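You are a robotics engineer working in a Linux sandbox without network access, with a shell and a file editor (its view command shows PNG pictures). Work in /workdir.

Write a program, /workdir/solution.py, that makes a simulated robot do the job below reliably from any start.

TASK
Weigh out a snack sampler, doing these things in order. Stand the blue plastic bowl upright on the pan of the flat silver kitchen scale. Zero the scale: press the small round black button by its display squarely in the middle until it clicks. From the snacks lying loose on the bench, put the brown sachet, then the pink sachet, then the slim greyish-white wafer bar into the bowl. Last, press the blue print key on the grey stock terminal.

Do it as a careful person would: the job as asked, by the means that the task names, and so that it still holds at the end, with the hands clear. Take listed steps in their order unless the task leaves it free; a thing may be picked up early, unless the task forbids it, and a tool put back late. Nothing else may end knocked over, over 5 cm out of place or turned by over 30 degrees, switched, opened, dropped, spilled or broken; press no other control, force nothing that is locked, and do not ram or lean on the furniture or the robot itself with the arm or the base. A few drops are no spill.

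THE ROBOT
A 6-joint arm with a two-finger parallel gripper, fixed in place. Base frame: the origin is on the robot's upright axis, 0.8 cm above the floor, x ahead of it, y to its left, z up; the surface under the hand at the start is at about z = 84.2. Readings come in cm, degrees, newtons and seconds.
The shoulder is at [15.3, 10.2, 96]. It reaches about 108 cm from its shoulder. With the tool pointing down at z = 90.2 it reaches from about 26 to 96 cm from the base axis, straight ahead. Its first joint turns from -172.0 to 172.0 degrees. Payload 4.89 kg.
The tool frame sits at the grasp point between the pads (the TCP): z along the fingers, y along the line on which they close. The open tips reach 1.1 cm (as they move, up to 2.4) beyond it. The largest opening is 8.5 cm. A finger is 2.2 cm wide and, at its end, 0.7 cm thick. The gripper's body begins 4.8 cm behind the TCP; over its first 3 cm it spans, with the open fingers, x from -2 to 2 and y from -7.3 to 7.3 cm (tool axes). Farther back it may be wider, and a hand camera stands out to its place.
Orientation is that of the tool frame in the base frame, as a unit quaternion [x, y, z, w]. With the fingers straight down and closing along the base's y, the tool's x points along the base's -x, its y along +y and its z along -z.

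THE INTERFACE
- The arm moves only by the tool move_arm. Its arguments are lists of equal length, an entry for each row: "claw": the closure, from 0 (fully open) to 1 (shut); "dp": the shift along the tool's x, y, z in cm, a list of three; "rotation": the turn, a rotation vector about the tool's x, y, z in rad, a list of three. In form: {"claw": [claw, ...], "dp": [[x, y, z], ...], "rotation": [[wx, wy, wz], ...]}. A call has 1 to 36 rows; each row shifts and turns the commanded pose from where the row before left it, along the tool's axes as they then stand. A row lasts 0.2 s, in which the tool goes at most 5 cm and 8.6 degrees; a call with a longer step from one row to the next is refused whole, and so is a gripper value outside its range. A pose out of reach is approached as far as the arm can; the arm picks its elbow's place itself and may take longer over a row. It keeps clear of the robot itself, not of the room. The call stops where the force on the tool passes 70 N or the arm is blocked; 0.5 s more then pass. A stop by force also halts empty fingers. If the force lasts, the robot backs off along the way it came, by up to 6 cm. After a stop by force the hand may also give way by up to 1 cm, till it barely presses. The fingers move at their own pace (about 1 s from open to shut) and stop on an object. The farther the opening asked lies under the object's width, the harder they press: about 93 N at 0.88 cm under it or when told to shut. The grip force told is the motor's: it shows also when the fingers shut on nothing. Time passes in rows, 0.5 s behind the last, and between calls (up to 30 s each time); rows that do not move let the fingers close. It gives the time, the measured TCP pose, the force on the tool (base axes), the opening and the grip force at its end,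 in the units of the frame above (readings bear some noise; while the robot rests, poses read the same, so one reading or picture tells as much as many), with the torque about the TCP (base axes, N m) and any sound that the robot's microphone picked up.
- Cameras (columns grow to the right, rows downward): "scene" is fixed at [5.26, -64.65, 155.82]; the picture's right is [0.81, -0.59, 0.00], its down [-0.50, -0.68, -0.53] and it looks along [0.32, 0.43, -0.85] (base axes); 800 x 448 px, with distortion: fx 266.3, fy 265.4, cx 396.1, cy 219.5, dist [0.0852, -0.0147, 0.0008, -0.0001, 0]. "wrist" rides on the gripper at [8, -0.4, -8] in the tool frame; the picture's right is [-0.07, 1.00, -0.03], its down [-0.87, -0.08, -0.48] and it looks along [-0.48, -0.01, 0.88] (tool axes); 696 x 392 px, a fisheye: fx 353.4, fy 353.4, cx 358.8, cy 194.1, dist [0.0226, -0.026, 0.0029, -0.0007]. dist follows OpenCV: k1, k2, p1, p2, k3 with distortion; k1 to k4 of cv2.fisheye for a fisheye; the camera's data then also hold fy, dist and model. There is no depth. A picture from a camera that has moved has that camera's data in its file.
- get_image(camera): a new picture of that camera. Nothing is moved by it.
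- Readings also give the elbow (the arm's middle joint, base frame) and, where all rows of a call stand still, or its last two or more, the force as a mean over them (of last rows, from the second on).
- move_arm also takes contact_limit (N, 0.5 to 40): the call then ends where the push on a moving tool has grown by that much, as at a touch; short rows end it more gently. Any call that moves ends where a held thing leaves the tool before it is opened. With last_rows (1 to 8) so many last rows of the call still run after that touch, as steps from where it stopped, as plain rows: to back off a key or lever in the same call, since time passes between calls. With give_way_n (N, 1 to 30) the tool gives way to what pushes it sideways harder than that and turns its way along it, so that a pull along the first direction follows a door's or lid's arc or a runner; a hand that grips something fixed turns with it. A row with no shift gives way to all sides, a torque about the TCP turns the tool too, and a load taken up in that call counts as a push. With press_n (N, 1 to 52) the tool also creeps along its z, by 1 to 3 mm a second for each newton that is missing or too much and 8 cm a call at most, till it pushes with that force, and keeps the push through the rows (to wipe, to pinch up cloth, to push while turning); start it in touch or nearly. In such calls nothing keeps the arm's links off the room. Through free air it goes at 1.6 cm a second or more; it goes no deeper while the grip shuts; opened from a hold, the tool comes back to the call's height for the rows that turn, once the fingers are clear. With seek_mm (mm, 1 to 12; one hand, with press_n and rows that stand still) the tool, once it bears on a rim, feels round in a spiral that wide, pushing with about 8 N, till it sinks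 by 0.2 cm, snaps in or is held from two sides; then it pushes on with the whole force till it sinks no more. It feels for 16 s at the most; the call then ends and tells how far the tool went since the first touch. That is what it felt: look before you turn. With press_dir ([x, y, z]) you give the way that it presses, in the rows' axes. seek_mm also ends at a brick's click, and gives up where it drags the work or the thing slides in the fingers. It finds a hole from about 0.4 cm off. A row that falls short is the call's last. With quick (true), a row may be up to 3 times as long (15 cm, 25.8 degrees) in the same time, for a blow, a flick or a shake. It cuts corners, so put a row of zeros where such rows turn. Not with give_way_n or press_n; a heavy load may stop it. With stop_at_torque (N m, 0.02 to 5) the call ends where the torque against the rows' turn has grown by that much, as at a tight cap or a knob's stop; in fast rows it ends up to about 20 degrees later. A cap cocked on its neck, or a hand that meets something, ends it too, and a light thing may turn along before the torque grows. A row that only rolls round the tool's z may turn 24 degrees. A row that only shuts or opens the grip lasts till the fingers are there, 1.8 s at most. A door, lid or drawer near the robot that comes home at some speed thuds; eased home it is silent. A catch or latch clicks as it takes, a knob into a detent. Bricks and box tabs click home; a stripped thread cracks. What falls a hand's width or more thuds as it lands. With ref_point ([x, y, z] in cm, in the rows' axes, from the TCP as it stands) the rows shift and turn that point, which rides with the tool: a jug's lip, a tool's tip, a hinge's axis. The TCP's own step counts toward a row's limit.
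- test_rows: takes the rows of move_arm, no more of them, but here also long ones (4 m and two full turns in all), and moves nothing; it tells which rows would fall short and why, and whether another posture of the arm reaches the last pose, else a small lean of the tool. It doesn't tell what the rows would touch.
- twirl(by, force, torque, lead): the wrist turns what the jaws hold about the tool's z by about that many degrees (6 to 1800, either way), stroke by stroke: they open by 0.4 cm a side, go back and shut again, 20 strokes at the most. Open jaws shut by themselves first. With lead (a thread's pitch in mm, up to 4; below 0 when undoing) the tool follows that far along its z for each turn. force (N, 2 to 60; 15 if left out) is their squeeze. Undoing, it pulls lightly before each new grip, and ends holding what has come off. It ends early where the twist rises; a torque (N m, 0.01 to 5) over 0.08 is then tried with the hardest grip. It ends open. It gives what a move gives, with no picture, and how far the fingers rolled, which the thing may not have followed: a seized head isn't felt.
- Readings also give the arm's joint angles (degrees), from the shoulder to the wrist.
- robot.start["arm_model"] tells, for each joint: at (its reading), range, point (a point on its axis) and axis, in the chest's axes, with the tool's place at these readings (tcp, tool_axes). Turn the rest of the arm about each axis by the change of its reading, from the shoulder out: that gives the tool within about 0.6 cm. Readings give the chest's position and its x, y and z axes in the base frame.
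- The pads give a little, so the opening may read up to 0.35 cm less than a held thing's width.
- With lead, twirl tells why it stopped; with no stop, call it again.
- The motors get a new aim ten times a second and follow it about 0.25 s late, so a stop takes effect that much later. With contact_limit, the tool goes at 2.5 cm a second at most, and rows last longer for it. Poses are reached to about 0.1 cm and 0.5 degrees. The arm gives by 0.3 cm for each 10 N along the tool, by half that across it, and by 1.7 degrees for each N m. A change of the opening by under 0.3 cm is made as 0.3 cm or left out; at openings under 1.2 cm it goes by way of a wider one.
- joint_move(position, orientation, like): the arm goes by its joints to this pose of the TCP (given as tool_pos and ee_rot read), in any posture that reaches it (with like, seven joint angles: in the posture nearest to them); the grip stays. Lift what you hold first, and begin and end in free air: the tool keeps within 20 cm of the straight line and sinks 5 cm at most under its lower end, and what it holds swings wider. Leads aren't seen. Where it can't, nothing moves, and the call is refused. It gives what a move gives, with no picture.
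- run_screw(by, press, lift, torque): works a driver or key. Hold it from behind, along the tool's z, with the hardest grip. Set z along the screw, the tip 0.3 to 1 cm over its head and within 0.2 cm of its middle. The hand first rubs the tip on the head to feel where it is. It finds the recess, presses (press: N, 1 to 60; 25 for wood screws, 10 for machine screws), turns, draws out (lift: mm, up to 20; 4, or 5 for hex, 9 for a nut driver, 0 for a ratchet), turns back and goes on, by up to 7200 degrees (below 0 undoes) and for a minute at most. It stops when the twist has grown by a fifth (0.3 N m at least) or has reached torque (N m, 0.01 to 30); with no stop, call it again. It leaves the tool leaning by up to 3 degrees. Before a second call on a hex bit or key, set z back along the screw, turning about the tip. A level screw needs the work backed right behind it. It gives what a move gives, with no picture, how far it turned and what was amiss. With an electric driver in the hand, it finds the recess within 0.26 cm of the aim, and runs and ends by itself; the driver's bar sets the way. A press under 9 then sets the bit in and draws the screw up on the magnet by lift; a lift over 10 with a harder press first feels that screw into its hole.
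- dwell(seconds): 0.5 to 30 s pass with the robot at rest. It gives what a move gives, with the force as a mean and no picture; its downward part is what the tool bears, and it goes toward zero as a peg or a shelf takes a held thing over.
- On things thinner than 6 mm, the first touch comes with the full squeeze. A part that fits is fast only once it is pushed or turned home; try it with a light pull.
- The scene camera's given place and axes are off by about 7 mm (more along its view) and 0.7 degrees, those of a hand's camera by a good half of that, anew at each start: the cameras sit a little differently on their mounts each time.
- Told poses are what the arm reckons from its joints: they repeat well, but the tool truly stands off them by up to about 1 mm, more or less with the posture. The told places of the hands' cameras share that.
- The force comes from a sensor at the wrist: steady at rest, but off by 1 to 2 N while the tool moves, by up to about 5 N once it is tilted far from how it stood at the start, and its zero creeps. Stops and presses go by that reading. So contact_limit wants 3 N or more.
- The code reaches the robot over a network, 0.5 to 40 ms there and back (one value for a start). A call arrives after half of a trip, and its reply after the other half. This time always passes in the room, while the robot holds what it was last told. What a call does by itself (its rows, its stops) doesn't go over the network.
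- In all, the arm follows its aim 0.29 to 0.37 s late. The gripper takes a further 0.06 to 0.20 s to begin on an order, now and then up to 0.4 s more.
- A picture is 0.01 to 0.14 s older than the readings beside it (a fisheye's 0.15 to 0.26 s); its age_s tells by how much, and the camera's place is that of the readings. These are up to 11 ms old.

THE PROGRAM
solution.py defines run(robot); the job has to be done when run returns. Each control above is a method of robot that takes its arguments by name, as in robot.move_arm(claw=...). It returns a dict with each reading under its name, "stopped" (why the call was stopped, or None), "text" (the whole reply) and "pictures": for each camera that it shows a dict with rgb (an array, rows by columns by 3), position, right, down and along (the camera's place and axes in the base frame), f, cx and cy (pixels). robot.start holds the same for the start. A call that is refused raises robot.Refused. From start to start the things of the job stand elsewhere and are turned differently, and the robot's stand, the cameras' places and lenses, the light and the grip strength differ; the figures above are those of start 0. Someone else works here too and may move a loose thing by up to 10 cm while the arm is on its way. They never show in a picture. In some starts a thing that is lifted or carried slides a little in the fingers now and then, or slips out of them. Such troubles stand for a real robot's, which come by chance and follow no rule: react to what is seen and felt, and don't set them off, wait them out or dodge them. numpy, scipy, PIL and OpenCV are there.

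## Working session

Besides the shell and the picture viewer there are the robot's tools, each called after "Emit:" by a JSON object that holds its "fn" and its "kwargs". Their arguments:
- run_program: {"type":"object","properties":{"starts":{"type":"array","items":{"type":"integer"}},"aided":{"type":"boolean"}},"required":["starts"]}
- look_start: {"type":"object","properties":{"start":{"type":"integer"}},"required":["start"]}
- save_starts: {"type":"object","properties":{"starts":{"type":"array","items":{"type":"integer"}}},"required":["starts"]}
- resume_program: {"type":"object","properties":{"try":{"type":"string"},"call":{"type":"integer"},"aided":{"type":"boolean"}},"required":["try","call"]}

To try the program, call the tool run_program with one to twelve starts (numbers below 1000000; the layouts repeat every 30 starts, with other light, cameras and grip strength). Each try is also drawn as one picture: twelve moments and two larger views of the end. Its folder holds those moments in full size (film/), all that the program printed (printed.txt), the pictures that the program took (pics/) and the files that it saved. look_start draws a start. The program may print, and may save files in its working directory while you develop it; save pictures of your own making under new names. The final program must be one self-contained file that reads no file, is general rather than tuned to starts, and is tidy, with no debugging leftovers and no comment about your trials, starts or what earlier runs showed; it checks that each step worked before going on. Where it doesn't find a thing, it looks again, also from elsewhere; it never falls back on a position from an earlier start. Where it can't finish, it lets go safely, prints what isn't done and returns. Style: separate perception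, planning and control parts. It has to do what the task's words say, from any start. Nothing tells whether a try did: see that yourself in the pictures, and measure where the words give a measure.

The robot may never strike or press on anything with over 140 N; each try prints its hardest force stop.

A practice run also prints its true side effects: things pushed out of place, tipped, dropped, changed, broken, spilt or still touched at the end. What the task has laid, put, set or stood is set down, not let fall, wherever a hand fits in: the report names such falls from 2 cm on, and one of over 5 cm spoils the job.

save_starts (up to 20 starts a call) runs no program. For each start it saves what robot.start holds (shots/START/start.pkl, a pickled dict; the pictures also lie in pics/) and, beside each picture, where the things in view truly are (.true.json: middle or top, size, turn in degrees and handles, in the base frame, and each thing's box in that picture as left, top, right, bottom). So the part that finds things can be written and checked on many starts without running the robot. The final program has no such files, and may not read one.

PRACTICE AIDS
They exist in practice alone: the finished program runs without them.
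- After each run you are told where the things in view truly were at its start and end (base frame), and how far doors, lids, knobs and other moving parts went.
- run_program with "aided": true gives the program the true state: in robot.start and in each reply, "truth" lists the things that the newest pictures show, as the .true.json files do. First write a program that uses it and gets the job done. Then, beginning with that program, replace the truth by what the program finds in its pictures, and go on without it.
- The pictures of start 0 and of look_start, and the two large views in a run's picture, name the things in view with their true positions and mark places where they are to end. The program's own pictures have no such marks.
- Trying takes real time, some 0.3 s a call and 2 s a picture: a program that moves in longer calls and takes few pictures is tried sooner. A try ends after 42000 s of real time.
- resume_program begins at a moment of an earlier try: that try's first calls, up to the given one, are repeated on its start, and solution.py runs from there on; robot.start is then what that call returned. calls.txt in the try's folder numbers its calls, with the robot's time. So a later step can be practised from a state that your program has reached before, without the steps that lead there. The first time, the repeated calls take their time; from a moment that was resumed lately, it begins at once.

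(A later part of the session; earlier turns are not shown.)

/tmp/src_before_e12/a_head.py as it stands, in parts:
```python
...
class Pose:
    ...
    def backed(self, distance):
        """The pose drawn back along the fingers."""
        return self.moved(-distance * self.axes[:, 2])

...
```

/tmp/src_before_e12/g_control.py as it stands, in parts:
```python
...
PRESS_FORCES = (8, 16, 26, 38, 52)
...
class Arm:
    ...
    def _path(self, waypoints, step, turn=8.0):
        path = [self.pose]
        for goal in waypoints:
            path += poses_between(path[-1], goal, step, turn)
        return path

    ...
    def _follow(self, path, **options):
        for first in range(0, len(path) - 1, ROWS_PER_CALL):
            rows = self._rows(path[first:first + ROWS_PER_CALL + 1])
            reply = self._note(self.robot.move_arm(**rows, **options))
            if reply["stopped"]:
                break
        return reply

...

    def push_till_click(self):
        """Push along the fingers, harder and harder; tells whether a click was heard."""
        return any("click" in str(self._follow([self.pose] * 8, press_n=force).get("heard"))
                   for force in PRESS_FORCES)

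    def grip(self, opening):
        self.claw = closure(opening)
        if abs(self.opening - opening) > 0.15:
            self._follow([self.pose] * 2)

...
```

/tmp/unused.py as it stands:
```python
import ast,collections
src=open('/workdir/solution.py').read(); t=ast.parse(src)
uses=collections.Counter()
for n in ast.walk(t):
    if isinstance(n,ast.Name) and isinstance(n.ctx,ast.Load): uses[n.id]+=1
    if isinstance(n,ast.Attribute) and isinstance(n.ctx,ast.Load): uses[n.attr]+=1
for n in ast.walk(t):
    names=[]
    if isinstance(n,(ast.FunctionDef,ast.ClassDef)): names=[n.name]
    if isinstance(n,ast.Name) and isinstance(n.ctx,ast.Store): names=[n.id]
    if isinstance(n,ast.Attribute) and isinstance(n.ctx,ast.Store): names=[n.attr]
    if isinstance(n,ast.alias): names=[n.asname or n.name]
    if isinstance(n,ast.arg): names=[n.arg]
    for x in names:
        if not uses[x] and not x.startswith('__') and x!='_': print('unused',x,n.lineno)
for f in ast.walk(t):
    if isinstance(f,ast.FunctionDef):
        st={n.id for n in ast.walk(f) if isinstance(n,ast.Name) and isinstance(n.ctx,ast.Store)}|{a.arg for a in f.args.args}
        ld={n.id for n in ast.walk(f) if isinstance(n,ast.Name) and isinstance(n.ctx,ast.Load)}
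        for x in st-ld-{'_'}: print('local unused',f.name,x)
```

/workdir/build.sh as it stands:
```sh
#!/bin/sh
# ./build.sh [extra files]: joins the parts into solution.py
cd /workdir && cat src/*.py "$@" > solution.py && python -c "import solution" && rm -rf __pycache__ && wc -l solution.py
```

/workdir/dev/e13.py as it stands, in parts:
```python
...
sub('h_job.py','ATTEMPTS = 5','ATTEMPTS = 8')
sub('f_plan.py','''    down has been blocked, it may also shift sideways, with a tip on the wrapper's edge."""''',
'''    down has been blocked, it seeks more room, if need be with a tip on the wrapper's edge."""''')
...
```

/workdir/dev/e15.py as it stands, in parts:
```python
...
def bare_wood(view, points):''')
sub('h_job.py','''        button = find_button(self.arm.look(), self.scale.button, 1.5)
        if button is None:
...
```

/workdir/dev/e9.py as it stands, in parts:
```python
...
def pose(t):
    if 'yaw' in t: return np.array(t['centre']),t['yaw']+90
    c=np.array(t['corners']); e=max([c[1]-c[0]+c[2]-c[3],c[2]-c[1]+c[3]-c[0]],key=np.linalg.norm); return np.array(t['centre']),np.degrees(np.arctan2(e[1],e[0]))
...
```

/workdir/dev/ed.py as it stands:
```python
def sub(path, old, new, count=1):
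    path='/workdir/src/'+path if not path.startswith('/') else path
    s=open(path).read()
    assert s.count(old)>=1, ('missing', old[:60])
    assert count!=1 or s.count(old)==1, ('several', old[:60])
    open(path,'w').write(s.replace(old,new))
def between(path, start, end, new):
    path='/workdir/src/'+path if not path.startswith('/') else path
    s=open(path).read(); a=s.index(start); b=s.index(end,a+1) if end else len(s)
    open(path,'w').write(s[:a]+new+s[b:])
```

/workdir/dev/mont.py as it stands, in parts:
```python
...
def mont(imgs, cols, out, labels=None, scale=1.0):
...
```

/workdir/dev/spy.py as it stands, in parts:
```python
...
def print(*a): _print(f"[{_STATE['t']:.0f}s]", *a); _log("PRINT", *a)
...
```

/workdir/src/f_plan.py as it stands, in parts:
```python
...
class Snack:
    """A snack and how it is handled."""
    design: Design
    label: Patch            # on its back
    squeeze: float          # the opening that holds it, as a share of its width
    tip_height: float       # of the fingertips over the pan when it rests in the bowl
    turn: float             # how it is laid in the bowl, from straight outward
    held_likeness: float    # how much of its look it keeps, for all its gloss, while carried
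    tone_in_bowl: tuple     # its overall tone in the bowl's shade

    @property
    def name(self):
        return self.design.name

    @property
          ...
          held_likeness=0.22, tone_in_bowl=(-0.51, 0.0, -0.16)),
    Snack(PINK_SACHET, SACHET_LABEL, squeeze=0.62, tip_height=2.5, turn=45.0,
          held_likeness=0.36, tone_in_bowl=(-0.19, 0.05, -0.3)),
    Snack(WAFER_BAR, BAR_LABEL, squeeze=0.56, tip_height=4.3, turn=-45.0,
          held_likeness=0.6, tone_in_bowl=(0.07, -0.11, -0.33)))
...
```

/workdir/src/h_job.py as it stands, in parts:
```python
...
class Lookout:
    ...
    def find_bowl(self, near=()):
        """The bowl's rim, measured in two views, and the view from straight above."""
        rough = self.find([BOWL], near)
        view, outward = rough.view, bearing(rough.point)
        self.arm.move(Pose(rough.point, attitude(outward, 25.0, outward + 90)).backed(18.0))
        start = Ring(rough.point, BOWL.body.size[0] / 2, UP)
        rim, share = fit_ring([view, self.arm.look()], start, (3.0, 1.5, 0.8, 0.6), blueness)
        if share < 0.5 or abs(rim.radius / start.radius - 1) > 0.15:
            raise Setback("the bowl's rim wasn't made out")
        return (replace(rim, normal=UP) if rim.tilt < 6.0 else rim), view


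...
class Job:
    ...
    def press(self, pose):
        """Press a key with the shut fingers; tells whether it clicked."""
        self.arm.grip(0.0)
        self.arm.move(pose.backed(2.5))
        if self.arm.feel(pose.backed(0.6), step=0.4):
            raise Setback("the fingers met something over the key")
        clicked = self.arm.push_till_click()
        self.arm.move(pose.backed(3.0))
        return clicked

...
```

View /workdir/view/a.png

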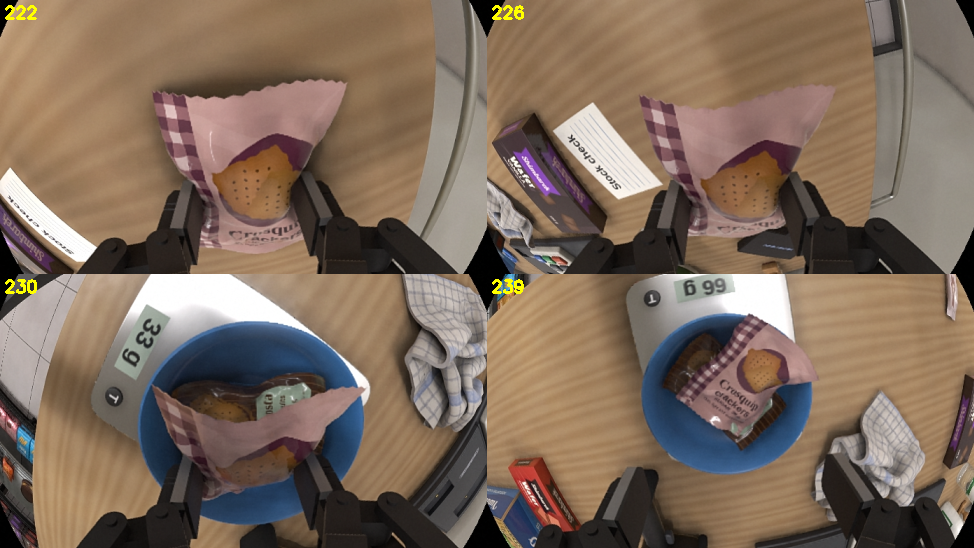

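Emit:
{"fn": "run_program", "kwargs": {"starts": [171,183,184,185,193,195,197,198,205,194], "aided": true}}

```text
start 171: the program ran to its end; ended at 231 s after 178 calls; force stops 0; side effects: none; picture: runs/047_start171/film.png
truly, at the start (base frame, cm): plastic bowl middle [50.8, -21.8, 88.0], turned -103.0 degrees; kitchen scale pan top [42.0, -42.9, 86.8], turned -127.0 degrees; kitchen scale tare button middle [30.4, -41.0, 86.9], slid to -0.0 (shut 0.0, open 0.2); cocoa biscuit sachet middle [3.2, -67.2, 85.8], turned -25.0 degrees; sugar cracker sachet middle [69.6, 13.6, 85.8], turned 29.0 degrees; coconut wafer bar middle [80.4, 1.0, 85.9], turned -98.0 degrees; print key middle [80.5, -47.2, 89.3], slid to -0.0 (shut 0.0, open 0.3)
truly, at the end (base frame, cm): plastic bowl middle [40.8, -42.5, 89.8], turned -101.0 degrees; kitchen scale pan top [42.0, -42.9, 86.8], turned -127.0 degrees; kitchen scale tare button middle [30.4, -41.0, 86.9], slid to -0.0 (shut 0.0, open 0.2); cocoa biscuit sachet middle [40.7, -42.4, 88.9]; sugar cracker sachet middle [40.6, -42.3, 90.2]; coconut wafer bar middle [40.7, -42.4, 91.9]; print key middle [80.5, -47.2, 89.3], slid to -0.0 (shut 0.0, open 0.3); kitchen scale middle [40.6, -41.8, 85.9], turned -127.0 degrees; scanner trigger middle [52.7, -64.7, 88.3], slid to -0.0 (shut 0.0, open 0.4); barcode scanner middle [50.7, -65.2, 88.3], turned -99.0 degrees; checked cloth middle [69.0, -38.6, 87.0], its own corners [[75.8, -46.7, 85.2], [64.2, -47.7, 85.3], [59.3, -30.2, 85.2], [80.4, -38.9, 89.4]], 36% lying open; chocolate wafer box middle [35.5, -74.6, 86.6], turned -162.0 degrees
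truly, parts that move: kitchen scale tare button slides from 0 (shut) to 2 (open) mm: -0 at the start, -0 to 2 on the way, -0 at the end; print key slides from 0 (shut) to 3 (open) mm: -0 at the start, -0 to -0 on the way, -0 at the end; scanner trigger slides from 0 (shut) to 4 (open) mm: -0 at the start, -0 to -0 on the way, -0 at the end; top bench drawer slides from 0 (shut) to 495 (open) mm: 0 at the start, 0 to 0 on the way, 0 at the end; save key slides from 0 (shut) to 3 (open) mm: -0 at the start, -0 to -0 on the way, -0 at the end; clear key slides from 0 (shut) to 3 (open) mm: -0 at the start, -0 to -0 on the way, -0 at the end; minus key slides from 0 (shut) to 3 (open) mm: -0 at the start, -0 to -0 on the way, -0 at the end; plus key slides from 0 (shut) to 3 (open) mm: -0 at the start, -0 to -0 on the way, -0 at the end
KICK pink  grip/lay_in_bowl 1.0
brown z2.1 top3.9 off0.1; pink z3.4 top4.9 off0.3; bar z5.1 top6.7 off0.1 rim 6.1
All steps are done.

start 183: the program ran to its end; ended at 244 s after 191 calls; force stops 0; side effects: none; picture: runs/047_start183/film.png
truly, at the start (base frame, cm): plastic bowl middle [45.2, -17.6, 87.4], turned 96.0 degrees; kitchen scale pan top [37.9, -39.7, 86.1], turned -134.0 degrees; kitchen scale tare button middle [26.6, -36.4, 86.2], slid to -0.0 (shut 0.0, open 0.2); cocoa biscuit sachet middle [7.9, -56.0, 85.1], turned -61.0 degrees; sugar cracker sachet middle [91.3, 14.3, 85.1], turned -53.0 degrees; coconut wafer bar middle [58.5, -3.3, 85.2], turned 60.0 degrees; print key middle [74.9, -47.0, 88.6], slid to -0.0 (shut 0.0, open 0.3)
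truly, at the end (base frame, cm): plastic bowl middle [37.8, -39.7, 89.2], turned 95.0 degrees; kitchen scale pan top [37.9, -39.7, 86.1], turned -134.0 degrees; kitchen scale tare button middle [26.6, -36.4, 86.2], slid to -0.0 (shut 0.0, open 0.2); cocoa biscuit sachet middle [37.8, -39.7, 88.2]; sugar cracker sachet middle [37.8, -40.4, 89.7]; coconut wafer bar middle [37.9, -39.7, 91.2]; print key middle [74.9, -47.0, 88.6], slid to -0.0 (shut 0.0, open 0.3); kitchen scale middle [36.6, -38.5, 85.2], turned -134.0 degrees; scanner trigger middle [48.2, -63.1, 87.6], slid to -0.0 (shut 0.0, open 0.4); barcode scanner middle [46.4, -62.2, 87.6], turned -140.0 degrees; checked cloth middle [64.1, -37.5, 86.3], its own corners [[70.3, -46.1, 84.6], [58.6, -46.1, 84.7], [55.2, -28.2, 84.6], [75.5, -38.7, 88.7]], 36% lying open; chocolate wafer box middle [26.2, -69.5, 85.9], turned -91.0 degrees; save key middle [78.1, -43.5, 88.6], slid to -0.0 (shut 0.0, open 0.3); plus key middle [79.3, -48.1, 88.6], slid to -0.0 (shut 0.0, open 0.3)
truly, parts that move: kitchen scale tare button slides from 0 (shut) to 2 (open) mm: -0 at the start, -0 to 0.7 on the way, -0 at the end; print key slides from 0 (shut) to 3 (open) mm: -0 at the start, -0 to -0 on the way, -0 at the end; scanner trigger slides from 0 (shut) to 4 (open) mm: -0 at the start, -0 to -0 on the way, -0 at the end; top bench drawer slides from 0 (shut) to 495 (open) mm: 0 at the start, 0 to 0 on the way, 0 at the end; save key slides from 0 (shut) to 3 (open) mm: -0 at the start, -0 to -0 on the way, -0 at the end; clear key slides from 0 (shut) to 3 (open) mm: -0 at the start, -0 to -0 on the way, -0 at the end; plus key slides from 0 (shut) to 3 (open) mm: -0 at the start, -0 to -0 on the way, -0 at the end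; minus key slides from 0 (shut) to 3 (open) mm: -0 at the start, -0 to -0 on the way, -0 at the end
Setback while trying to stand the bowl on the scale: the bowl has been moved
brown z2.1 top3.8 off0.0; pink z3.6 top5.7 off0.7; bar z5.1 top6.7 off0.1 rim 6.1
All steps are done.

start 184: the program ran to its end; ended at 304 s after 209 calls; force stops 0; side effects: none; picture: runs/047_start184/film.png
truly, at the start (base frame, cm): plastic bowl middle [54.4, -5.9, 87.5], turned -73.0 degrees; kitchen scale pan top [38.7, -37.5, 86.3], turned -137.0 degrees; kitchen scale tare button middle [27.5, -33.7, 86.4], slid to -0.0 (shut 0.0, open 0.2); cocoa biscuit sachet middle [7.9, -59.6, 85.3], turned -113.0 degrees; sugar cracker sachet middle [85.3, 11.1, 85.3], turned 166.0 degrees; coconut wafer bar middle [67.9, 6.9, 85.4], turned -42.0 degrees; print key middle [75.3, -45.5, 88.8], slid to -0.0 (shut 0.0, open 0.3); scanner trigger middle [38.5, -60.5, 87.8], slid to -0.0 (shut 0.0, open 0.4); barcode scanner middle [37.3, -58.9, 87.8], turned -165.0 degrees; kitchen scale middle [37.4, -36.2, 85.4], turned -137.0 degrees; chocolate wafer box middle [26.0, -70.1, 86.1], turned -157.0 degrees; cheese cracker sachet middle [16.8, -87.0, 94.2], turned -137.0 degrees
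truly, at the end (base frame, cm): plastic bowl middle [38.5, -37.3, 89.3], turned -75.0 degrees; kitchen scale tare button middle [27.5, -33.7, 86.4], slid to -0.0 (shut 0.0, open 0.2); cocoa biscuit sachet middle [38.3, -37.2, 88.4]; sugar cracker sachet middle [38.5, -37.1, 89.8]; coconut wafer bar middle [38.5, -37.2, 91.3]; print key middle [75.3, -45.5, 88.8], slid to -0.0 (shut 0.0, open 0.3); kitchen scale middle [37.4, -36.2, 85.4], turned -137.0 degrees; barcode scanner middle [37.3, -58.9, 87.8], turned -165.0 degrees; checked cloth middle [64.9, -35.5, 86.5], its own corners [[70.7, -44.4, 84.8], [59.1, -43.8, 84.8], [56.5, -25.9, 84.8], [76.3, -37.2, 88.9]], 36% lying open; chocolate wafer box middle [26.0, -70.1, 86.1], turned -157.0 degrees; save key middle [78.7, -42.1, 88.8], slid to -0.0 (shut 0.0, open 0.3)
truly, parts that move: kitchen scale tare button slides from 0 (shut) to 2 (open) mm: -0 at the start, -0 to 1.5 on the way, -0 at the end; print key slides from 0 (shut) to 3 (open) mm: -0 at the start, -0 to -0 on the way, -0 at the end; scanner trigger slides from 0 (shut) to 4 (open) mm: -0 at the start, -0 to -0 on the way, -0 at the end; top bench drawer slides from 0 (shut) to 495 (open) mm: 0 at the start, 0 to 0 on the way, 0 at the end; save key slides from 0 (shut) to 3 (open) mm: -0 at the start, -0 to -0 on the way, -0 at the end; clear key slides from 0 (shut) to 3 (open) mm: -0 at the start, -0 to -0 on the way, -0 at the end; plus key slides from 0 (shut) to 3 (open) mm: -0 at the start, -0 to -0 on the way, -0 at the end; minus key slides from 0 (shut) to 3 (open) mm: -0 at the start, -0 to -0 on the way, -0 at the end
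Setback while trying to put the brown sachet into the bowl: it is no longer seen or felt between the fingers
brown z2.1 top3.9 off0.2; pink z3.5 top4.9 off0.2; bar z5.0 top6.4 off0.1 rim 6.1
All steps are done.

start 185: the program ran to its end; ended at 261 s after 191 calls; force stops 0; side effects: none; picture: runs/047_start185/film.png
truly, at the start (base frame, cm): plastic bowl middle [42.9, -21.4, 87.6], turned -24.0 degrees; kitchen scale pan top [36.3, -42.1, 86.3], turned -132.0 degrees; kitchen scale tare button middle [24.9, -39.3, 86.4], slid to -0.0 (shut 0.0, open 0.2); cocoa biscuit sachet middle [16.0, -49.8, 85.3], turned 69.0 degrees; sugar cracker sachet middle [92.0, 5.4, 85.3], turned 31.0 degrees; coconut wafer bar middle [53.9, -4.0, 85.4], turned 31.0 degrees; print key middle [73.6, -48.5, 88.8], slid to -0.0 (shut 0.0, open 0.3)
truly, at the end (base frame, cm): plastic bowl middle [36.2, -42.0, 89.4], turned -26.0 degrees; kitchen scale tare button middle [24.9, -39.3, 86.4], slid to -0.0 (shut 0.0, open 0.2); cocoa biscuit sachet middle [36.3, -42.2, 88.4]; sugar cracker sachet middle [35.4, -41.8, 89.8]; coconut wafer bar middle [36.4, -42.0, 91.4]; print key middle [73.6, -48.5, 88.8], slid to -0.0 (shut 0.0, open 0.3); kitchen scale middle [35.0, -40.9, 85.4], turned -132.0 degrees; scanner trigger middle [44.1, -65.6, 87.8], slid to -0.0 (shut 0.0, open 0.4); barcode scanner middle [42.5, -64.3, 87.8], turned -153.0 degrees; checked cloth middle [62.6, -39.2, 86.5], its own corners [[69.0, -47.7, 84.8], [57.4, -48.0, 84.9], [53.5, -30.2, 84.8], [74.1, -40.2, 88.9]], 36% lying open; save key middle [76.8, -44.9, 88.8], slid to -0.0 (shut 0.0, open 0.3); chocolate wafer box middle [23.9, -79.8, 86.1], turned -133.0 degrees
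truly, parts that move: kitchen scale tare button slides from 0 (shut) to 2 (open) mm: -0 at the start, -0 to 1.8 on the way, -0 at the end; print key slides from 0 (shut) to 3 (open) mm: -0 at the start, -0 to -0 on the way, -0 at the end; scanner trigger slides from 0 (shut) to 4 (open) mm: -0 at the start, -0 to -0 on the way, -0 at the end; top bench drawer slides from 0 (shut) to 495 (open) mm: 0 at the start, 0 to 0 on the way, 0 at the end; save key slides from 0 (shut) to 3 (open) mm: -0 at the start, -0 to -0 on the way, -0 at the end; clear key slides from 0 (shut) to 3 (open) mm: -0 at the start, -0 to -0 on the way, -0 at the end; plus key slides from 0 (shut) to 3 (open) mm: -0 at the start, -0 to -0 on the way, -0 at the end; ink pad lid turns from 0 (shut) to 170 (open) degrees: -0 at the start, -0 to -0 on the way, -0 at the end
Setback while trying to stand the bowl on the scale: the bowl isn't where it stood
KICK pink  grip/lay_in_bowl 0.3
brown z2.1 top3.8 off0.1; pink z3.5 top5.6 off0.8; bar z5.1 top6.5 off0.2 rim 6.1
All steps are done.

start 193: the program ran to its end; ended at 241 s after 178 calls; force stops 0; side effects: none; picture: runs/047_start193/film.png
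truly, at the start (base frame, cm): plastic bowl middle [49.2, -22.7, 88.8], turned -6.0 degrees; kitchen scale pan top [39.3, -44.7, 87.5], turned -131.0 degrees; kitchen scale tare button middle [27.8, -42.0, 87.6], slid to -0.0 (shut 0.0, open 0.2); cocoa biscuit sachet middle [16.1, -68.6, 86.5], turned -155.0 degrees; sugar cracker sachet middle [65.8, 3.9, 86.5], turned 160.0 degrees; coconut wafer bar middle [79.8, 1.7, 86.6], turned 145.0 degrees; print key middle [77.5, -51.7, 90.0], slid to -0.0 (shut 0.0, open 0.3); kitchen scale middle [37.9, -43.5, 86.6], turned -131.0 degrees
truly, at the end (base frame, cm): plastic bowl middle [39.6, -45.0, 90.6], turned -10.0 degrees; kitchen scale pan top [39.3, -44.7, 87.5], turned -131.0 degrees; kitchen scale tare button middle [27.8, -42.0, 87.6], slid to -0.0 (shut 0.0, open 0.2); cocoa biscuit sachet middle [39.3, -44.8, 89.6]; sugar cracker sachet middle [39.6, -44.7, 91.0]; coconut wafer bar middle [39.6, -45.0, 92.5]; print key middle [77.5, -51.7, 90.0], slid to -0.0 (shut 0.0, open 0.3); kitchen scale middle [37.9, -43.5, 86.6], turned -131.0 degrees; scanner trigger middle [49.9, -64.5, 89.0], slid to -0.0 (shut 0.0, open 0.4); barcode scanner middle [47.9, -64.7, 89.0], turned -108.0 degrees; checked cloth middle [66.6, -42.3, 87.7], its own corners [[72.9, -50.9, 86.0], [61.3, -51.0, 86.1], [57.6, -33.2, 86.0], [78.0, -43.4, 90.1]], 36% lying open; save key middle [80.8, -48.2, 90.0], slid to -0.0 (shut 0.0, open 0.3); chocolate wafer box middle [29.8, -84.0, 87.3], turned -122.0 degrees
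truly, parts that move: kitchen scale tare button slides from 0 (shut) to 2 (open) mm: -0 at the start, -0 to 2 on the way, -0 at the end; print key slides from 0 (shut) to 3 (open) mm: -0 at the start, -0 to -0 on the way, -0 at the end; scanner trigger slides from 0 (shut) to 4 (open) mm: -0 at the start, -0 to -0 on the way, -0 at the end; top bench drawer slides from 0 (shut) to 495 (open) mm: 0 at the start, 0 to 0 on the way, 0 at the end; save key slides from 0 (shut) to 3 (open) mm: -0 at the start, -0 to -0 on the way, -0 at the end; clear key slides from 0 (shut) to 3 (open) mm: -0 at the start, -0 to -0 on the way, -0 at the end; plus key slides from 0 (shut) to 3 (open) mm: -0 at the start, -0 to -0 on the way, -0 at the end
brown z2.2 top4.1 off0.4; pink z3.5 top5.2 off0.3; bar z5.0 top6.4 off0.0 rim 6.1
All steps are done.

start 195: the program ran to its end; ended at 230 s after 178 calls; force stops 0; side effects: none; picture: runs/047_start195/film.png
truly, at the start (base frame, cm): plastic bowl middle [44.8, -9.3, 87.4], turned -8.0 degrees; kitchen scale pan top [36.8, -35.3, 86.1], turned -135.0 degrees; kitchen scale tare button middle [25.6, -31.9, 86.2], slid to -0.0 (shut 0.0, open 0.2); cocoa biscuit sachet middle [6.3, -58.1, 85.2], turned 100.0 degrees; sugar cracker sachet middle [93.6, 7.2, 85.2], turned -109.0 degrees; coconut wafer bar middle [62.0, -0.2, 85.2], turned 172.0 degrees; print key middle [74.4, -43.8, 88.6], slid to -0.0 (shut 0.0, open 0.3); checked cloth middle [63.8, -34.1, 86.4], its own corners [[69.8, -42.9, 84.6], [58.2, -42.6, 84.7], [55.1, -24.7, 84.6], [75.2, -35.5, 88.7]], 36% lying open; kitchen scale middle [35.5, -34.0, 85.2], turned -135.0 degrees; vanilla wafer box middle [78.8, -13.4, 85.9], turned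 -159.0 degrees; save key middle [77.8, -40.3, 88.6], slid to -0.0 (shut 0.0, open 0.3)
truly, at the end (base frame, cm): plastic bowl middle [36.7, -35.0, 89.2], turned -5.0 degrees; kitchen scale tare button middle [25.6, -31.9, 86.2], slid to -0.0 (shut 0.0, open 0.2); cocoa biscuit sachet middle [36.5, -34.8, 88.3]; sugar cracker sachet middle [36.6, -35.5, 89.7]; coconut wafer bar middle [36.6, -35.1, 91.1]; print key middle [74.4, -43.8, 88.6], slid to -0.0 (shut 0.0, open 0.3); kitchen scale middle [35.6, -34.0, 85.2], turned -134.0 degrees; scanner trigger middle [40.0, -58.2, 87.6], slid to -0.0 (shut 0.0, open 0.4); barcode scanner middle [38.4, -57.0, 87.6], turned -151.0 degrees; checked cloth middle [63.8, -34.1, 86.4], its own corners [[69.8, -42.9, 84.6], [58.2, -42.6, 84.7], [55.1, -24.7, 84.6], [75.2, -35.5, 88.7]], 36% lying open; chocolate wafer box middle [23.5, -72.1, 85.9], turned -105.0 degrees; save key middle [77.8, -40.3, 88.6], slid to -0.0 (shut 0.0, open 0.3)
truly, parts that move: kitchen scale tare button slides from 0 (shut) to 2 (open) mm: -0 at the start, -0 to 1.3 on the way, -0 at the end; print key slides from 0 (shut) to 3 (open) mm: -0 at the start, -0 to -0 on the way, -0 at the end; save key slides from 0 (shut) to 3 (open) mm: -0 at the start, -0 to -0 on the way, -0 at the end; scanner trigger slides from 0 (shut) to 4 (open) mm: -0 at the start, -0 to -0 on the way, -0 at the end; clear key slides from 0 (shut) to 3 (open) mm: -0 at the start, -0 to -0 on the way, -0 at the end; top bench drawer slides from 0 (shut) to 495 (open) mm: 0 at the start, 0 to 0 on the way, 0 at the end; second bench drawer slides from 0 (shut) to 495 (open) mm: 0 at the start, 0 to 0 on the way, 0 at the end; plus key slides from 0 (shut) to 3 (open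) mm: -0 at the start, -0 to -0 on the way, -0 at the end
brown z2.2 top3.9 off0.3; pink z3.6 top5.4 off0.5; bar z5.0 top6.5 off0.1 rim 6.2
All steps are done.

start 197: the program ran to its end; ended at 228 s after 178 calls; force stops 1, the hardest at 70 N; side effects: none; picture: runs/047_start197/film.png
truly, at the start (base frame, cm): plastic bowl middle [51.1, -12.9, 88.5], turned 120.0 degrees; kitchen scale pan top [41.1, -32.8, 87.2], turned -127.0 degrees; kitchen scale tare button middle [29.5, -30.9, 87.3], slid to -0.0 (shut 0.0, open 0.2); cocoa biscuit sachet middle [23.8, -56.9, 86.3], turned -59.0 degrees; sugar cracker sachet middle [74.4, 19.4, 86.3], turned -53.0 degrees; coconut wafer bar middle [56.5, 8.0, 86.3], turned -41.0 degrees; print key middle [79.3, -37.6, 89.7], slid to -0.0 (shut 0.0, open 0.3)
truly, at the end (base frame, cm): plastic bowl middle [41.4, -33.0, 90.3], turned 122.0 degrees; kitchen scale pan top [41.1, -32.8, 87.2], turned -127.0 degrees; kitchen scale tare button middle [29.5, -30.9, 87.3], slid to -0.0 (shut 0.0, open 0.2); cocoa biscuit sachet middle [41.3, -33.2, 89.3]; sugar cracker sachet middle [41.3, -33.0, 90.7]; coconut wafer bar middle [41.2, -33.0, 92.2]; print key middle [79.3, -37.6, 89.7], slid to -0.0 (shut 0.0, open 0.3); kitchen scale middle [39.6, -31.8, 86.3], turned -127.0 degrees; barcode scanner middle [43.8, -53.2, 88.7], turned -84.0 degrees; checked cloth middle [67.9, -28.9, 87.4], its own corners [[74.6, -37.0, 85.7], [63.0, -37.8, 85.8], [58.3, -20.3, 85.7], [79.3, -29.3, 89.8]], 36% lying open; save key middle [82.3, -33.8, 89.7], slid to -0.0 (shut 0.0, open 0.3); chocolate wafer box middle [29.4, -72.2, 87.0], turned -130.0 degrees
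truly, parts that move: kitchen scale tare button slides from 0 (shut) to 2 (open) mm: -0 at the start, -0 to 1.7 on the way, -0 at the end; print key slides from 0 (shut) to 3 (open) mm: -0 at the start, -0 to -0 on the way, -0 at the end; scanner trigger slides from 0 (shut) to 4 (open) mm: -0 at the start, -0 to -0 on the way, -0 at the end; top bench drawer slides from 0 (shut) to 495 (open) mm: 0 at the start, 0 to 0 on the way, 0 at the end; save key slides from 0 (shut) to 3 (open) mm: -0 at the start, -0 to -0 on the way, -0 at the end; clear key slides from 0 (shut) to 3 (open) mm: -0 at the start, -0 to -0 on the way, -0 at the end; plus key slides from 0 (shut) to 3 (open) mm: -0 at the start, -0 to -0 on the way, -0 at the end; minus key slides from 0 (shut) to 3 (open) mm: -0 at the start, -0 to -0 on the way, -0 at the end
brown z2.2 top3.9 off0.2; pink z3.5 top5.0 off0.1; bar z5.0 top6.9 off0.2 rim 6.1
All steps are done.

start 198: the program ran to its end; ended at 236 s after 187 calls; force stops 0; side effects: none; picture: runs/047_start198/film.png
truly, at the start (base frame, cm): plastic bowl middle [50.0, -17.4, 88.1], turned 131.0 degrees; kitchen scale pan top [37.6, -38.9, 86.8], turned -133.0 degrees; kitchen scale tare button middle [26.2, -35.9, 86.9], slid to -0.0 (shut 0.0, open 0.2); cocoa biscuit sachet middle [19.5, -51.9, 85.9], turned -174.0 degrees; sugar cracker sachet middle [79.8, 8.4, 85.9], turned 7.0 degrees; coconut wafer bar middle [44.3, -6.7, 85.9], turned 149.0 degrees; print key middle [75.8, -43.5, 89.3], slid to -0.0 (shut 0.0, open 0.3); kitchen scale middle [36.3, -37.7, 85.9], turned -133.0 degrees; checked cloth middle [64.5, -34.7, 87.1], its own corners [[71.2, -42.9, 85.3], [59.6, -43.6, 85.4], [55.0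, -26.0, 85.3], [75.9, -35.2, 89.4]], 36% lying open; scanner trigger middle [47.7, -61.7, 88.3], slid to -0.0 (shut 0.0, open 0.4); barcode scanner middle [46.1, -60.4, 88.3], turned -154.0 degrees
truly, at the end (base frame, cm): plastic bowl middle [37.5, -38.6, 89.9], turned 130.0 degrees; kitchen scale tare button middle [26.2, -35.9, 86.9], slid to -0.0 (shut 0.0, open 0.2); cocoa biscuit sachet middle [37.4, -38.5, 88.9]; sugar cracker sachet middle [37.5, -38.5, 90.2]; coconut wafer bar middle [37.6, -38.6, 91.8]; print key middle [75.8, -43.5, 89.3], slid to -0.0 (shut 0.0, open 0.3); kitchen scale middle [36.3, -37.7, 85.9], turned -133.0 degrees; scanner trigger middle [47.7, -61.7, 88.3], slid to -0.0 (shut 0.0, open 0.4); barcode scanner middle [46.1, -60.4, 88.3], turned -154.0 degrees; checked cloth middle [64.5, -34.7, 87.1], its own corners [[71.2, -42.9, 85.3], [59.6, -43.6, 85.4], [55.0, -26.0, 85.3], [75.9, -35.2, 89.4]], 36% lying open; save key middle [78.9, -39.8, 89.3], slid to -0.0 (shut 0.0, open 0.3)
truly, parts that move: kitchen scale tare button slides from 0 (shut) to 2 (open) mm: -0 at the start, -0 to 2 on the way, -0 at the end; print key slides from 0 (shut) to 3 (open) mm: -0 at the start, -0 to -0 on the way, -0 at the end; scanner trigger slides from 0 (shut) to 4 (open) mm: -0 at the start, -0 to -0 on the way, -0 at the end; top bench drawer slides from 0 (shut) to 495 (open) mm: 0 at the start, 0 to 0 on the way, 0 at the end; save key slides from 0 (shut) to 3 (open) mm: -0 at the start, -0 to -0 on the way, -0 at the end; clear key slides from 0 (shut) to 3 (open) mm: -0 at the start, -0 to -0 on the way, -0 at the end; plus key slides from 0 (shut) to 3 (open) mm: -0 at the start, -0 to -0 on the way, -0 at the end; minus key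 slides from 0 (shut) to 3 (open) mm: -0 at the start, -0 to -0 on the way, -0 at the end
Setback while trying to put the wafer bar into the bowl: the wafer bar isn't where it was seen
brown z2.2 top4.0 off0.1; pink z3.4 top4.7 off0.0; bar z5.0 top6.3 off0.1 rim 6.2
All steps are done.

start 205: the program ran to its end; ended at 232 s after 191 calls; force stops 0; side effects: none; picture: runs/047_start205/film.png
truly, at the start (base frame, cm): plastic bowl middle [47.6, -11.6, 88.8], turned -61.0 degrees; kitchen scale pan top [41.0, -33.3, 87.6], turned -127.0 degrees; kitchen scale tare button middle [29.4, -31.4, 87.7], slid to -0.0 (shut 0.0, open 0.2); cocoa biscuit sachet middle [23.5, -45.0, 86.6], turned 43.0 degrees; sugar cracker sachet middle [87.0, 15.1, 86.6], turned -30.0 degrees; coconut wafer bar middle [68.2, -1.1, 86.7], turned -148.0 degrees; print key middle [79.4, -38.9, 90.1], slid to -0.0 (shut 0.0, open 0.3); kitchen scale middle [39.6, -32.3, 86.7], turned -127.0 degrees; scanner trigger middle [49.7, -58.0, 89.1], slid to -0.0 (shut 0.0, open 0.4)
truly, at the end (base frame, cm): plastic bowl middle [41.5, -33.3, 90.6], turned -59.0 degrees; kitchen scale pan top [41.0, -33.3, 87.6], turned -127.0 degrees; kitchen scale tare button middle [29.4, -31.4, 87.7], slid to -0.0 (shut 0.0, open 0.2); cocoa biscuit sachet middle [41.6, -33.5, 89.7]; sugar cracker sachet middle [41.4, -33.3, 91.0]; coconut wafer bar middle [41.4, -33.3, 92.7]; print key middle [79.4, -38.9, 90.1], slid to -0.0 (shut 0.0, open 0.3); kitchen scale middle [39.6, -32.3, 86.7], turned -127.0 degrees; barcode scanner middle [47.8, -57.6, 89.1], turned -125.0 degrees; checked cloth middle [68.1, -30.0, 87.8], its own corners [[74.8, -38.3, 86.0], [63.1, -38.9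, 86.1], [58.7, -21.3, 86.0], [79.5, -30.6, 90.2]], 36% lying open; chocolate wafer box middle [30.9, -67.0, 87.4], turned -152.0 degrees; save key middle [82.5, -35.2, 90.1], slid to -0.0 (shut 0.0, open 0.3)
truly, parts that move: kitchen scale tare button slides from 0 (shut) to 2 (open) mm: -0 at the start, -0 to 1.6 on the way, -0 at the end; print key slides from 0 (shut) to 3 (open) mm: -0 at the start, -0 to -0 on the way, -0 at the end; scanner trigger slides from 0 (shut) to 4 (open) mm: -0 at the start, -0 to -0 on the way, -0 at the end; top bench drawer slides from 0 (shut) to 495 (open) mm: 0 at the start, 0 to 0 on the way, 0 at the end; save key slides from 0 (shut) to 3 (open) mm: -0 at the start, -0 to -0 on the way, -0 at the end; clear key slides from 0 (shut) to 3 (open) mm: -0 at the start, -0 to -0 on the way, -0 at the end; plus key slides from 0 (shut) to 3 (open) mm: -0 at the start, -0 to -0 on the way, -0 at the end; minus key slides from 0 (shut) to 3 (open) mm: -0 at the start, -0 to -0 on the way, -0 at the end
Setback while trying to stand the bowl on the scale: the bowl isn't where it stood
brown z2.1 top3.8 off0.2; pink z3.5 top4.8 off0.1; bar z5.1 top6.6 off0.1 rim 6.1
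All steps are done.

start 194: the program ran to its end; ended at 290 s after 228 calls; force stops 0; side effects: none; picture: runs/047_start194/film.png
truly, at the start (base frame, cm): plastic bowl middle [43.6, -17.9, 87.5], turned -44.0 degrees; kitchen scale pan top [36.2, -40.2, 86.3], turned -135.0 degrees; kitchen scale tare button middle [25.0, -36.6, 86.4], slid to -0.0 (shut 0.0, open 0.2); cocoa biscuit sachet middle [13.5, -59.2, 85.3], turned 121.0 degrees; sugar cracker sachet middle [83.6, 6.7, 85.3], turned 177.0 degrees; coconut wafer bar middle [64.8, -8.3, 85.4], turned -3.0 degrees; print key middle [74.2, -47.1, 88.8], slid to -0.0 (shut 0.0, open 0.3); kitchen scale middle [34.9, -38.9, 85.4], turned -135.0 degrees; checked cloth middle [63.5, -37.6, 86.5], its own corners [[69.7, -46.2, 84.7], [58.0, -46.2, 84.8], [54.6, -28.4, 84.7], [74.9, -38.8, 88.9]], 36% lying open
truly, at the end (base frame, cm): plastic bowl middle [36.3, -39.2, 89.3], turned -45.0 degrees; kitchen scale tare button middle [25.0, -36.6, 86.4], slid to -0.0 (shut 0.0, open 0.2); cocoa biscuit sachet middle [36.1, -39.0, 88.4]; sugar cracker sachet middle [36.3, -39.1, 89.7]; coconut wafer bar middle [36.3, -39.2, 91.2]; print key middle [74.2, -47.1, 88.8], slid to -0.0 (shut 0.0, open 0.3); kitchen scale middle [34.9, -38.9, 85.4], turned -135.0 degrees; scanner trigger middle [41.8, -63.3, 87.8], slid to -0.0 (shut 0.0, open 0.4); barcode scanner middle [40.2, -62.0, 87.8], turned -151.0 degrees; checked cloth middle [63.5, -37.6, 86.5], its own corners [[69.7, -46.2, 84.7], [58.0, -46.2, 84.8], [54.6, -28.4, 84.7], [74.9, -38.8, 88.9]], 36% lying open; save key middle [77.5, -43.6, 88.8], slid to -0.0 (shut 0.0, open 0.3); chocolate wafer box middle [27.3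, -79.2, 86.1], turned -128.0 degrees
truly, parts that move: kitchen scale tare button slides from 0 (shut) to 2 (open) mm: -0 at the start, -0 to 2 on the way, -0 at the end; print key slides from 0 (shut) to 3 (open) mm: -0 at the start, -0 to -0 on the way, -0 at the end; scanner trigger slides from 0 (shut) to 4 (open) mm: -0 at the start, -0 to -0 on the way, -0 at the end; top bench drawer slides from 0 (shut) to 495 (open) mm: 0 at the start, 0 to 0 on the way, 0 at the end; clear key slides from 0 (shut) to 3 (open) mm: -0 at the start, -0 to -0 on the way, -0 at the end; save key slides from 0 (shut) to 3 (open) mm: -0 at the start, -0 to -0 on the way, -0 at the end; plus key slides from 0 (shut) to 3 (open) mm: -0 at the start, -0 to -0 on the way, -0 at the end; minus key slides from 0 (shut) to 3 (open) mm: -0 at the start, -0 to -0 on the way, -0 at the end
Setback while trying to put the brown sachet into the bowl: the brown sachet isn't where it was seen
Setback while trying to put the brown sachet into the bowl: stopped in row 1: the held thing left the tool; the commanded pose is now the measured one
KICK brown grip/lay_in_bowl 1.0
brown z2.1 top3.9 off0.3; pink z3.4 top5.0 off0.1; bar z4.9 top6.4 off0.0 rim 6.1
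All steps are done.
```

```bash
cd /workdir && ./build.sh && python - <<'E'
import numpy as np
def rd(r):
    L=[l.split() for l in open(f'runs/{r}/calls.txt')]
    t=np.array([float(l[1]) for l in L]); return [l[3] for l in L], np.diff(t,prepend=0), L
n,a,L=rd('047_start197'); O=[rd(f'047_start{k}')[1] for k in (171,193,195)]
print([l for l in L if len(l)>4])
print('; '.join(f"{i+1}:{a[i]:.1f}({min(o[i] for o in O):.1f}-{max(o[i] for o in O):.1f})" for i in range(40,len(a)) if n[i]=='move_arm'))
E
```

```text
1433 solution.py
[]
43:1.6(1.5-1.7); 44:2.4(1.6-2.5); 47:2.4(2.3-2.6); 48:2.0(1.4-2.1); 54:2.6(2.7-3.7); 55:4.9(4.4-4.7); 56:1.2(1.3-1.4); 57:1.2(1.2-1.3); 58:1.4(1.7-1.7); 60:1.8(1.8-1.9); 63:1.7(1.6-1.8); 67:2.0(2.0-2.1); 70:2.7(2.6-3.0); 73:2.0(1.9-2.2); 74:1.0(1.0-1.1); 75:1.6(1.6-1.7); 76:1.5(2.0-2.1); 77:0.8(0.8-0.9); 78:1.0(1.0-1.1); 79:1.8(1.9-2.1); 81:2.4(2.2-2.7); 84:1.9(1.8-1.9); 88:2.2(2.2-2.7); 92:3.4(1.8-3.5); 97:1.0(1.0-1.1); 98:4.4(4.2-4.7); 99:4.3(3.9-8.7); 102:1.4(1.4-1.5); 103:1.2(1.2-1.3); 106:4.7(3.1-5.1); 109:0.9(0.9-1.1); 110:4.0(4.0-4.1); 111:1.4(1.2-1.5); 112:2.4(2.4-2.5); 113:2.0(2.1-2.1); 114:1.2(1.1-1.2); 118:4.2(3.3-4.3); 122:2.7(2.5-3.3); 127:1.0(1.0-1.1); 128:4.6(4.5-4.5); 129:3.8(3.9-4.1); 132:1.5(1.4-1.6); 133:1.2(1.2-1.5); 136:4.9(4.9-5.4); 139:0.9(1.0-1.0); 140:3.2(3.2-3.3); 141:1.4(1.4-1.5); 142:2.0(2.0-2.4); 143:2.1(2.0-2.1); 144:1.0(1.0-1.2); 148:3.4(2.8-3.6); 152:3.6(1.9-3.8); 156:1.4(1.4-1.5); 158:1.1(1.0-1.1); 159:4.4(4.4-4.7); 160:8.0(3.1-17.6); 163:1.5(1.4-1.5); 164:1.2(1.2-1.3); 167:3.7(3.8-4.9); 170:0.9(0.9-1.0); 171:2.2(2.2-2.3); 172:1.2(1.2-1.4); 173:1.9(1.8-1.9); 174:2.0(2.0-2.1); 175:1.6(1.6-1.7); 178:0.8(0.8-0.9)
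```

```bash
cd /workdir && cat > dev/probe.py <<'E'


def run(robot):
    print({k: robot.start.get(k) for k in ("stopped", "heard", "tool_pos", "wrist_force", "wrist_torque", "grip_width", "gripper_force")})
    print([t for t in robot.start["truth"] if "tare" in t["name"]])
    robot.get_image(camera="wrist")
E
./build.sh dev/probe.py
```

```text
1439 solution.py
```

Emit:
{"fn": "resume_program", "kwargs": {"try": "047_start197", "call": 76, "aided": true}}

```text
start 197: the program ran to its end; ended at 87 s after 1 calls; force stops 1, the hardest at 70 N; side effects: scale tare is still touched; picture: runs/048_start197/film.png
truly, at the start (base frame, cm): plastic bowl middle [51.1, -12.9, 88.5], turned 120.0 degrees; kitchen scale pan top [41.1, -32.8, 87.2], turned -127.0 degrees; kitchen scale tare button middle [29.5, -30.9, 87.3], slid to -0.0 (shut 0.0, open 0.2); cocoa biscuit sachet middle [23.8, -56.9, 86.3], turned -59.0 degrees; sugar cracker sachet middle [74.4, 19.4, 86.3], turned -53.0 degrees; coconut wafer bar middle [56.5, 8.0, 86.3], turned -41.0 degrees; print key middle [79.3, -37.6, 89.7], slid to -0.0 (shut 0.0, open 0.3)
truly, at the end (base frame, cm): plastic bowl middle [41.4, -33.0, 90.3], turned 122.0 degrees; kitchen scale tare button middle [29.5, -30.9, 87.2], slid to 0.16 (shut 0.0, open 0.2); cocoa biscuit sachet middle [23.8, -56.9, 86.3], turned -59.0 degrees; sugar cracker sachet middle [74.4, 19.4, 86.3], turned -53.0 degrees; coconut wafer bar middle [56.5, 8.0, 86.3], turned -41.0 degrees; print key middle [79.3, -37.6, 89.7], slid to -0.0 (shut 0.0, open 0.3); kitchen scale middle [39.6, -31.8, 86.3], turned -127.0 degrees; barcode scanner middle [43.8, -53.2, 88.7], turned -84.0 degrees; checked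 cloth middle [67.9, -28.9, 87.4], its own corners [[74.6, -37.0, 85.7], [63.0, -37.8, 85.8], [58.3, -20.3, 85.7], [79.3, -29.3, 89.8]], 36% lying open; chocolate wafer box middle [29.4, -72.2, 87.0], turned -130.0 degrees; top bench drawer middle [19.3, -69.6, 72.2], slid to 0.0 (shut 0.0, open 49.5)
truly, parts that move: kitchen scale tare button slides from 0 (shut) to 2 (open) mm: -0 at the start, -0 to 1.7 on the way, 1.6 at the end; print key slides from 0 (shut) to 3 (open) mm: -0 at the start, -0 to -0 on the way, -0 at the end; scanner trigger slides from 0 (shut) to 4 (open) mm: -0 at the start, -0 to -0 on the way, -0 at the end; top bench drawer slides from 0 (shut) to 495 (open) mm: 0 at the start, 0 to 0 on the way, 0 at the end; save key slides from 0 (shut) to 3 (open) mm: -0 at the start, -0 to -0 on the way, -0 at the end; clear key slides from 0 (shut) to 3 (open) mm: -0 at the start, -0 to -0 on the way, -0 at the end; plus key slides from 0 (shut) to 3 (open) mm: -0 at the start, -0 to -0 on the way, -0 at the end; minus key slides from 0 (shut) to 3 (open) mm: -0 at the start, -0 to -0 on the way, -0 at the end
{'stopped': 'stopped in row 5: the force on the tool passed its limit at 70 N (the readings are from after the stop); the commanded pose is now the measured one', 'heard': 'click', 'tool_pos': [29.48, -30.92, 89.71], 'wrist_force': [0.0, -1.5, 2.5], 'wrist_torque': [-0.01, -0.07, 0.01], 'grip_width': 0.0, 'gripper_force': 27.0}
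[{'name': 'kitchen scale tare button', 'centre': [29.5, -30.9, 87.2], 'handles': [[29.5, -30.9, 87.3]], 'moves': 'slides', 'axis': [0.0, 0.0, -1.0], 'now': 0.17, 'shut_open': [0.0, 0.2]}]
```

```bash
cd /workdir/dev && cat > /tmp/e2.py <<'E'
from ed import *
sub('f_plan.py', 'squeeze=0.62, tip_height=2.5, turn=45.0', 'squeeze=0.62, tip_height=3.3, turn=-45.0')
sub('f_plan.py', 'squeeze=0.56, tip_height=4.3, turn=-45.0', 'squeeze=0.56, tip_height=4.6, turn=45.0')
sub('f_plan.py', '# how it is laid in the bowl, from straight outward', '# from straight outward, so that it lies across the one before')
between('g_control.py', '    def push_till_click(self):', '    def grip(self, opening):', '''    def push_till_click(self, goal):
        """Creep to a touch, then push harder and harder; tells whether a click was heard."""
        def clicks(path, **options):
            return "click" in str(self._follow(path, **options).get("heard"))

        return (clicks(self._path([goal], step=0.08), contact_limit=PRESS_FORCES[0])
                or any(clicks([self.pose] * 8, press_n=force) for force in PRESS_FORCES))

''')
sub('h_job.py', 'clicked = self.arm.push_till_click()', 'clicked = self.arm.push_till_click(pose.backed(-1.5))')
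sub('h_job.py', 'if share < 0.5 or abs(rim.radius / start.radius - 1) > 0.15:', 'if share < 0.5 or abs(rim.radius / start.radius - 1) > 0.15 or rim.tilt > 35.0:')
E
PYTHONPATH=. python /tmp/e2.py && cd .. && ./build.sh && cd dev && python - <<'E'
import mont,glob,json
ims=[];lab=[]
for r,a,b in (('039_start196',33,41),('047_start184',19,27),('047_start194',21,29)):
    fs=sorted(glob.glob(f"../runs/{r}/pics/*_wrist.png"))[a+2:b+2]
    ims+=fs; lab+=[r[-3:]+':'+f.split('/')[-1][:3] for f in fs]
mont.mont(ims,4,"../view/a.png",lab,0.5)
E
```

```text
1436 solution.py
```

View /workdir/view/a.png

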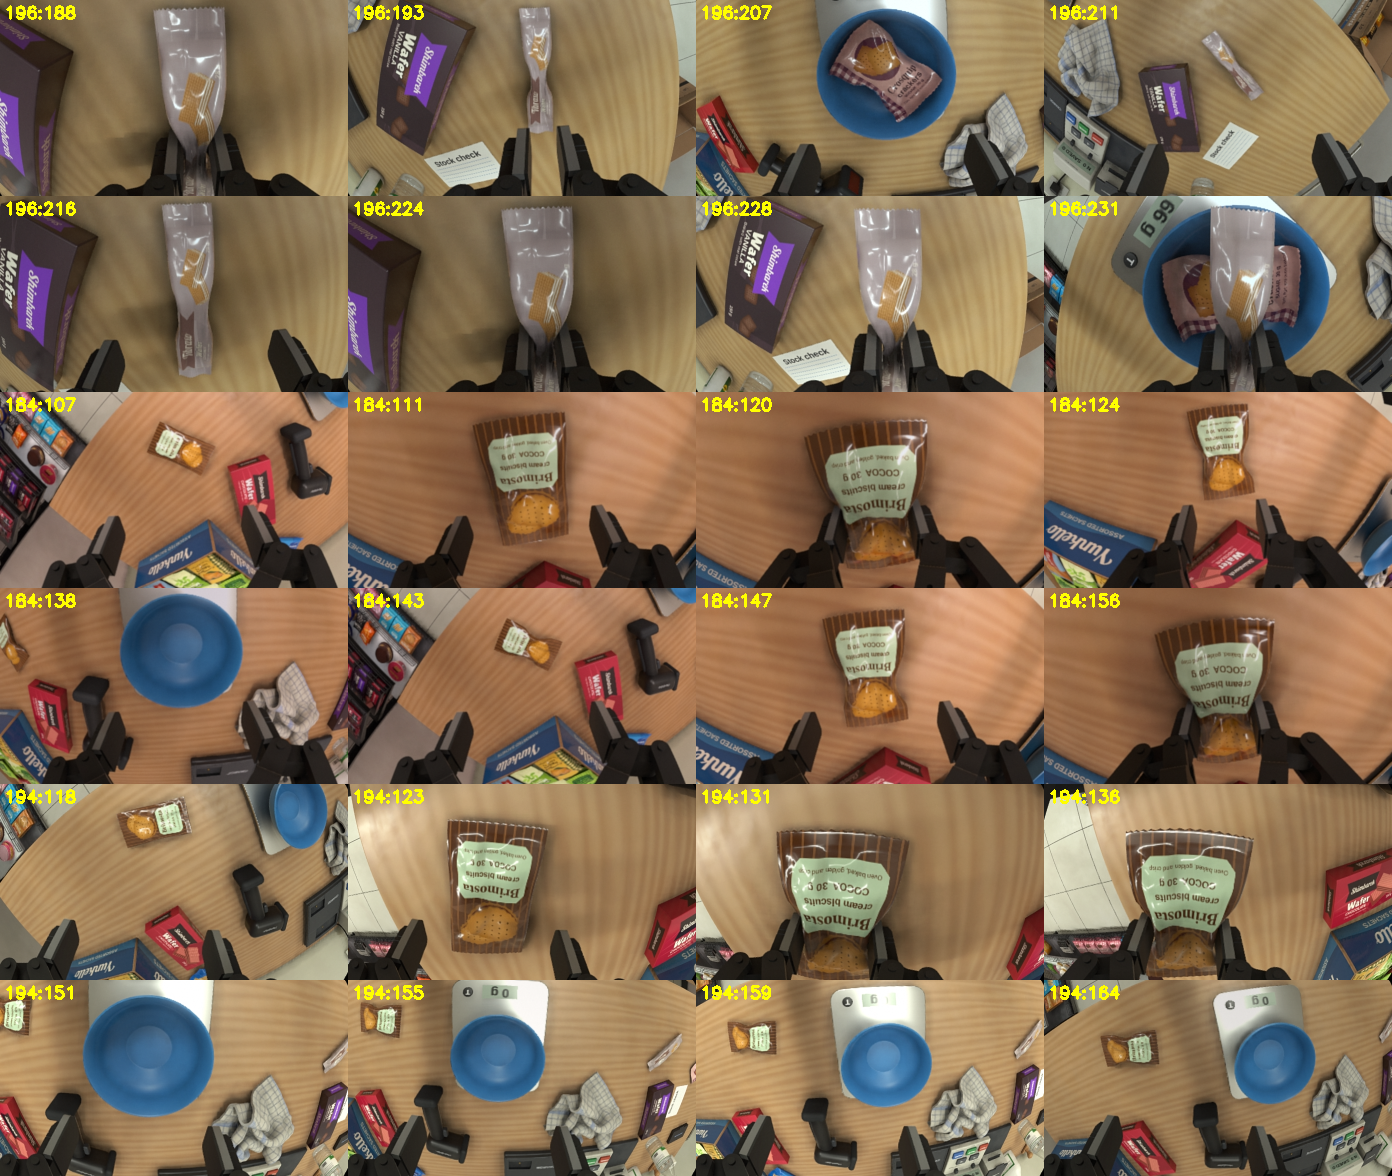

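```bash
cd /workdir && ./build.sh && python /tmp/unused.py; awk 'length>100' solution.py | wc -l; md5sum solution.py
```

```text
1436 solution.py
unused run 1430
0
d790ac227cde7b45e4d06db7d0d3e631  solution.py
```

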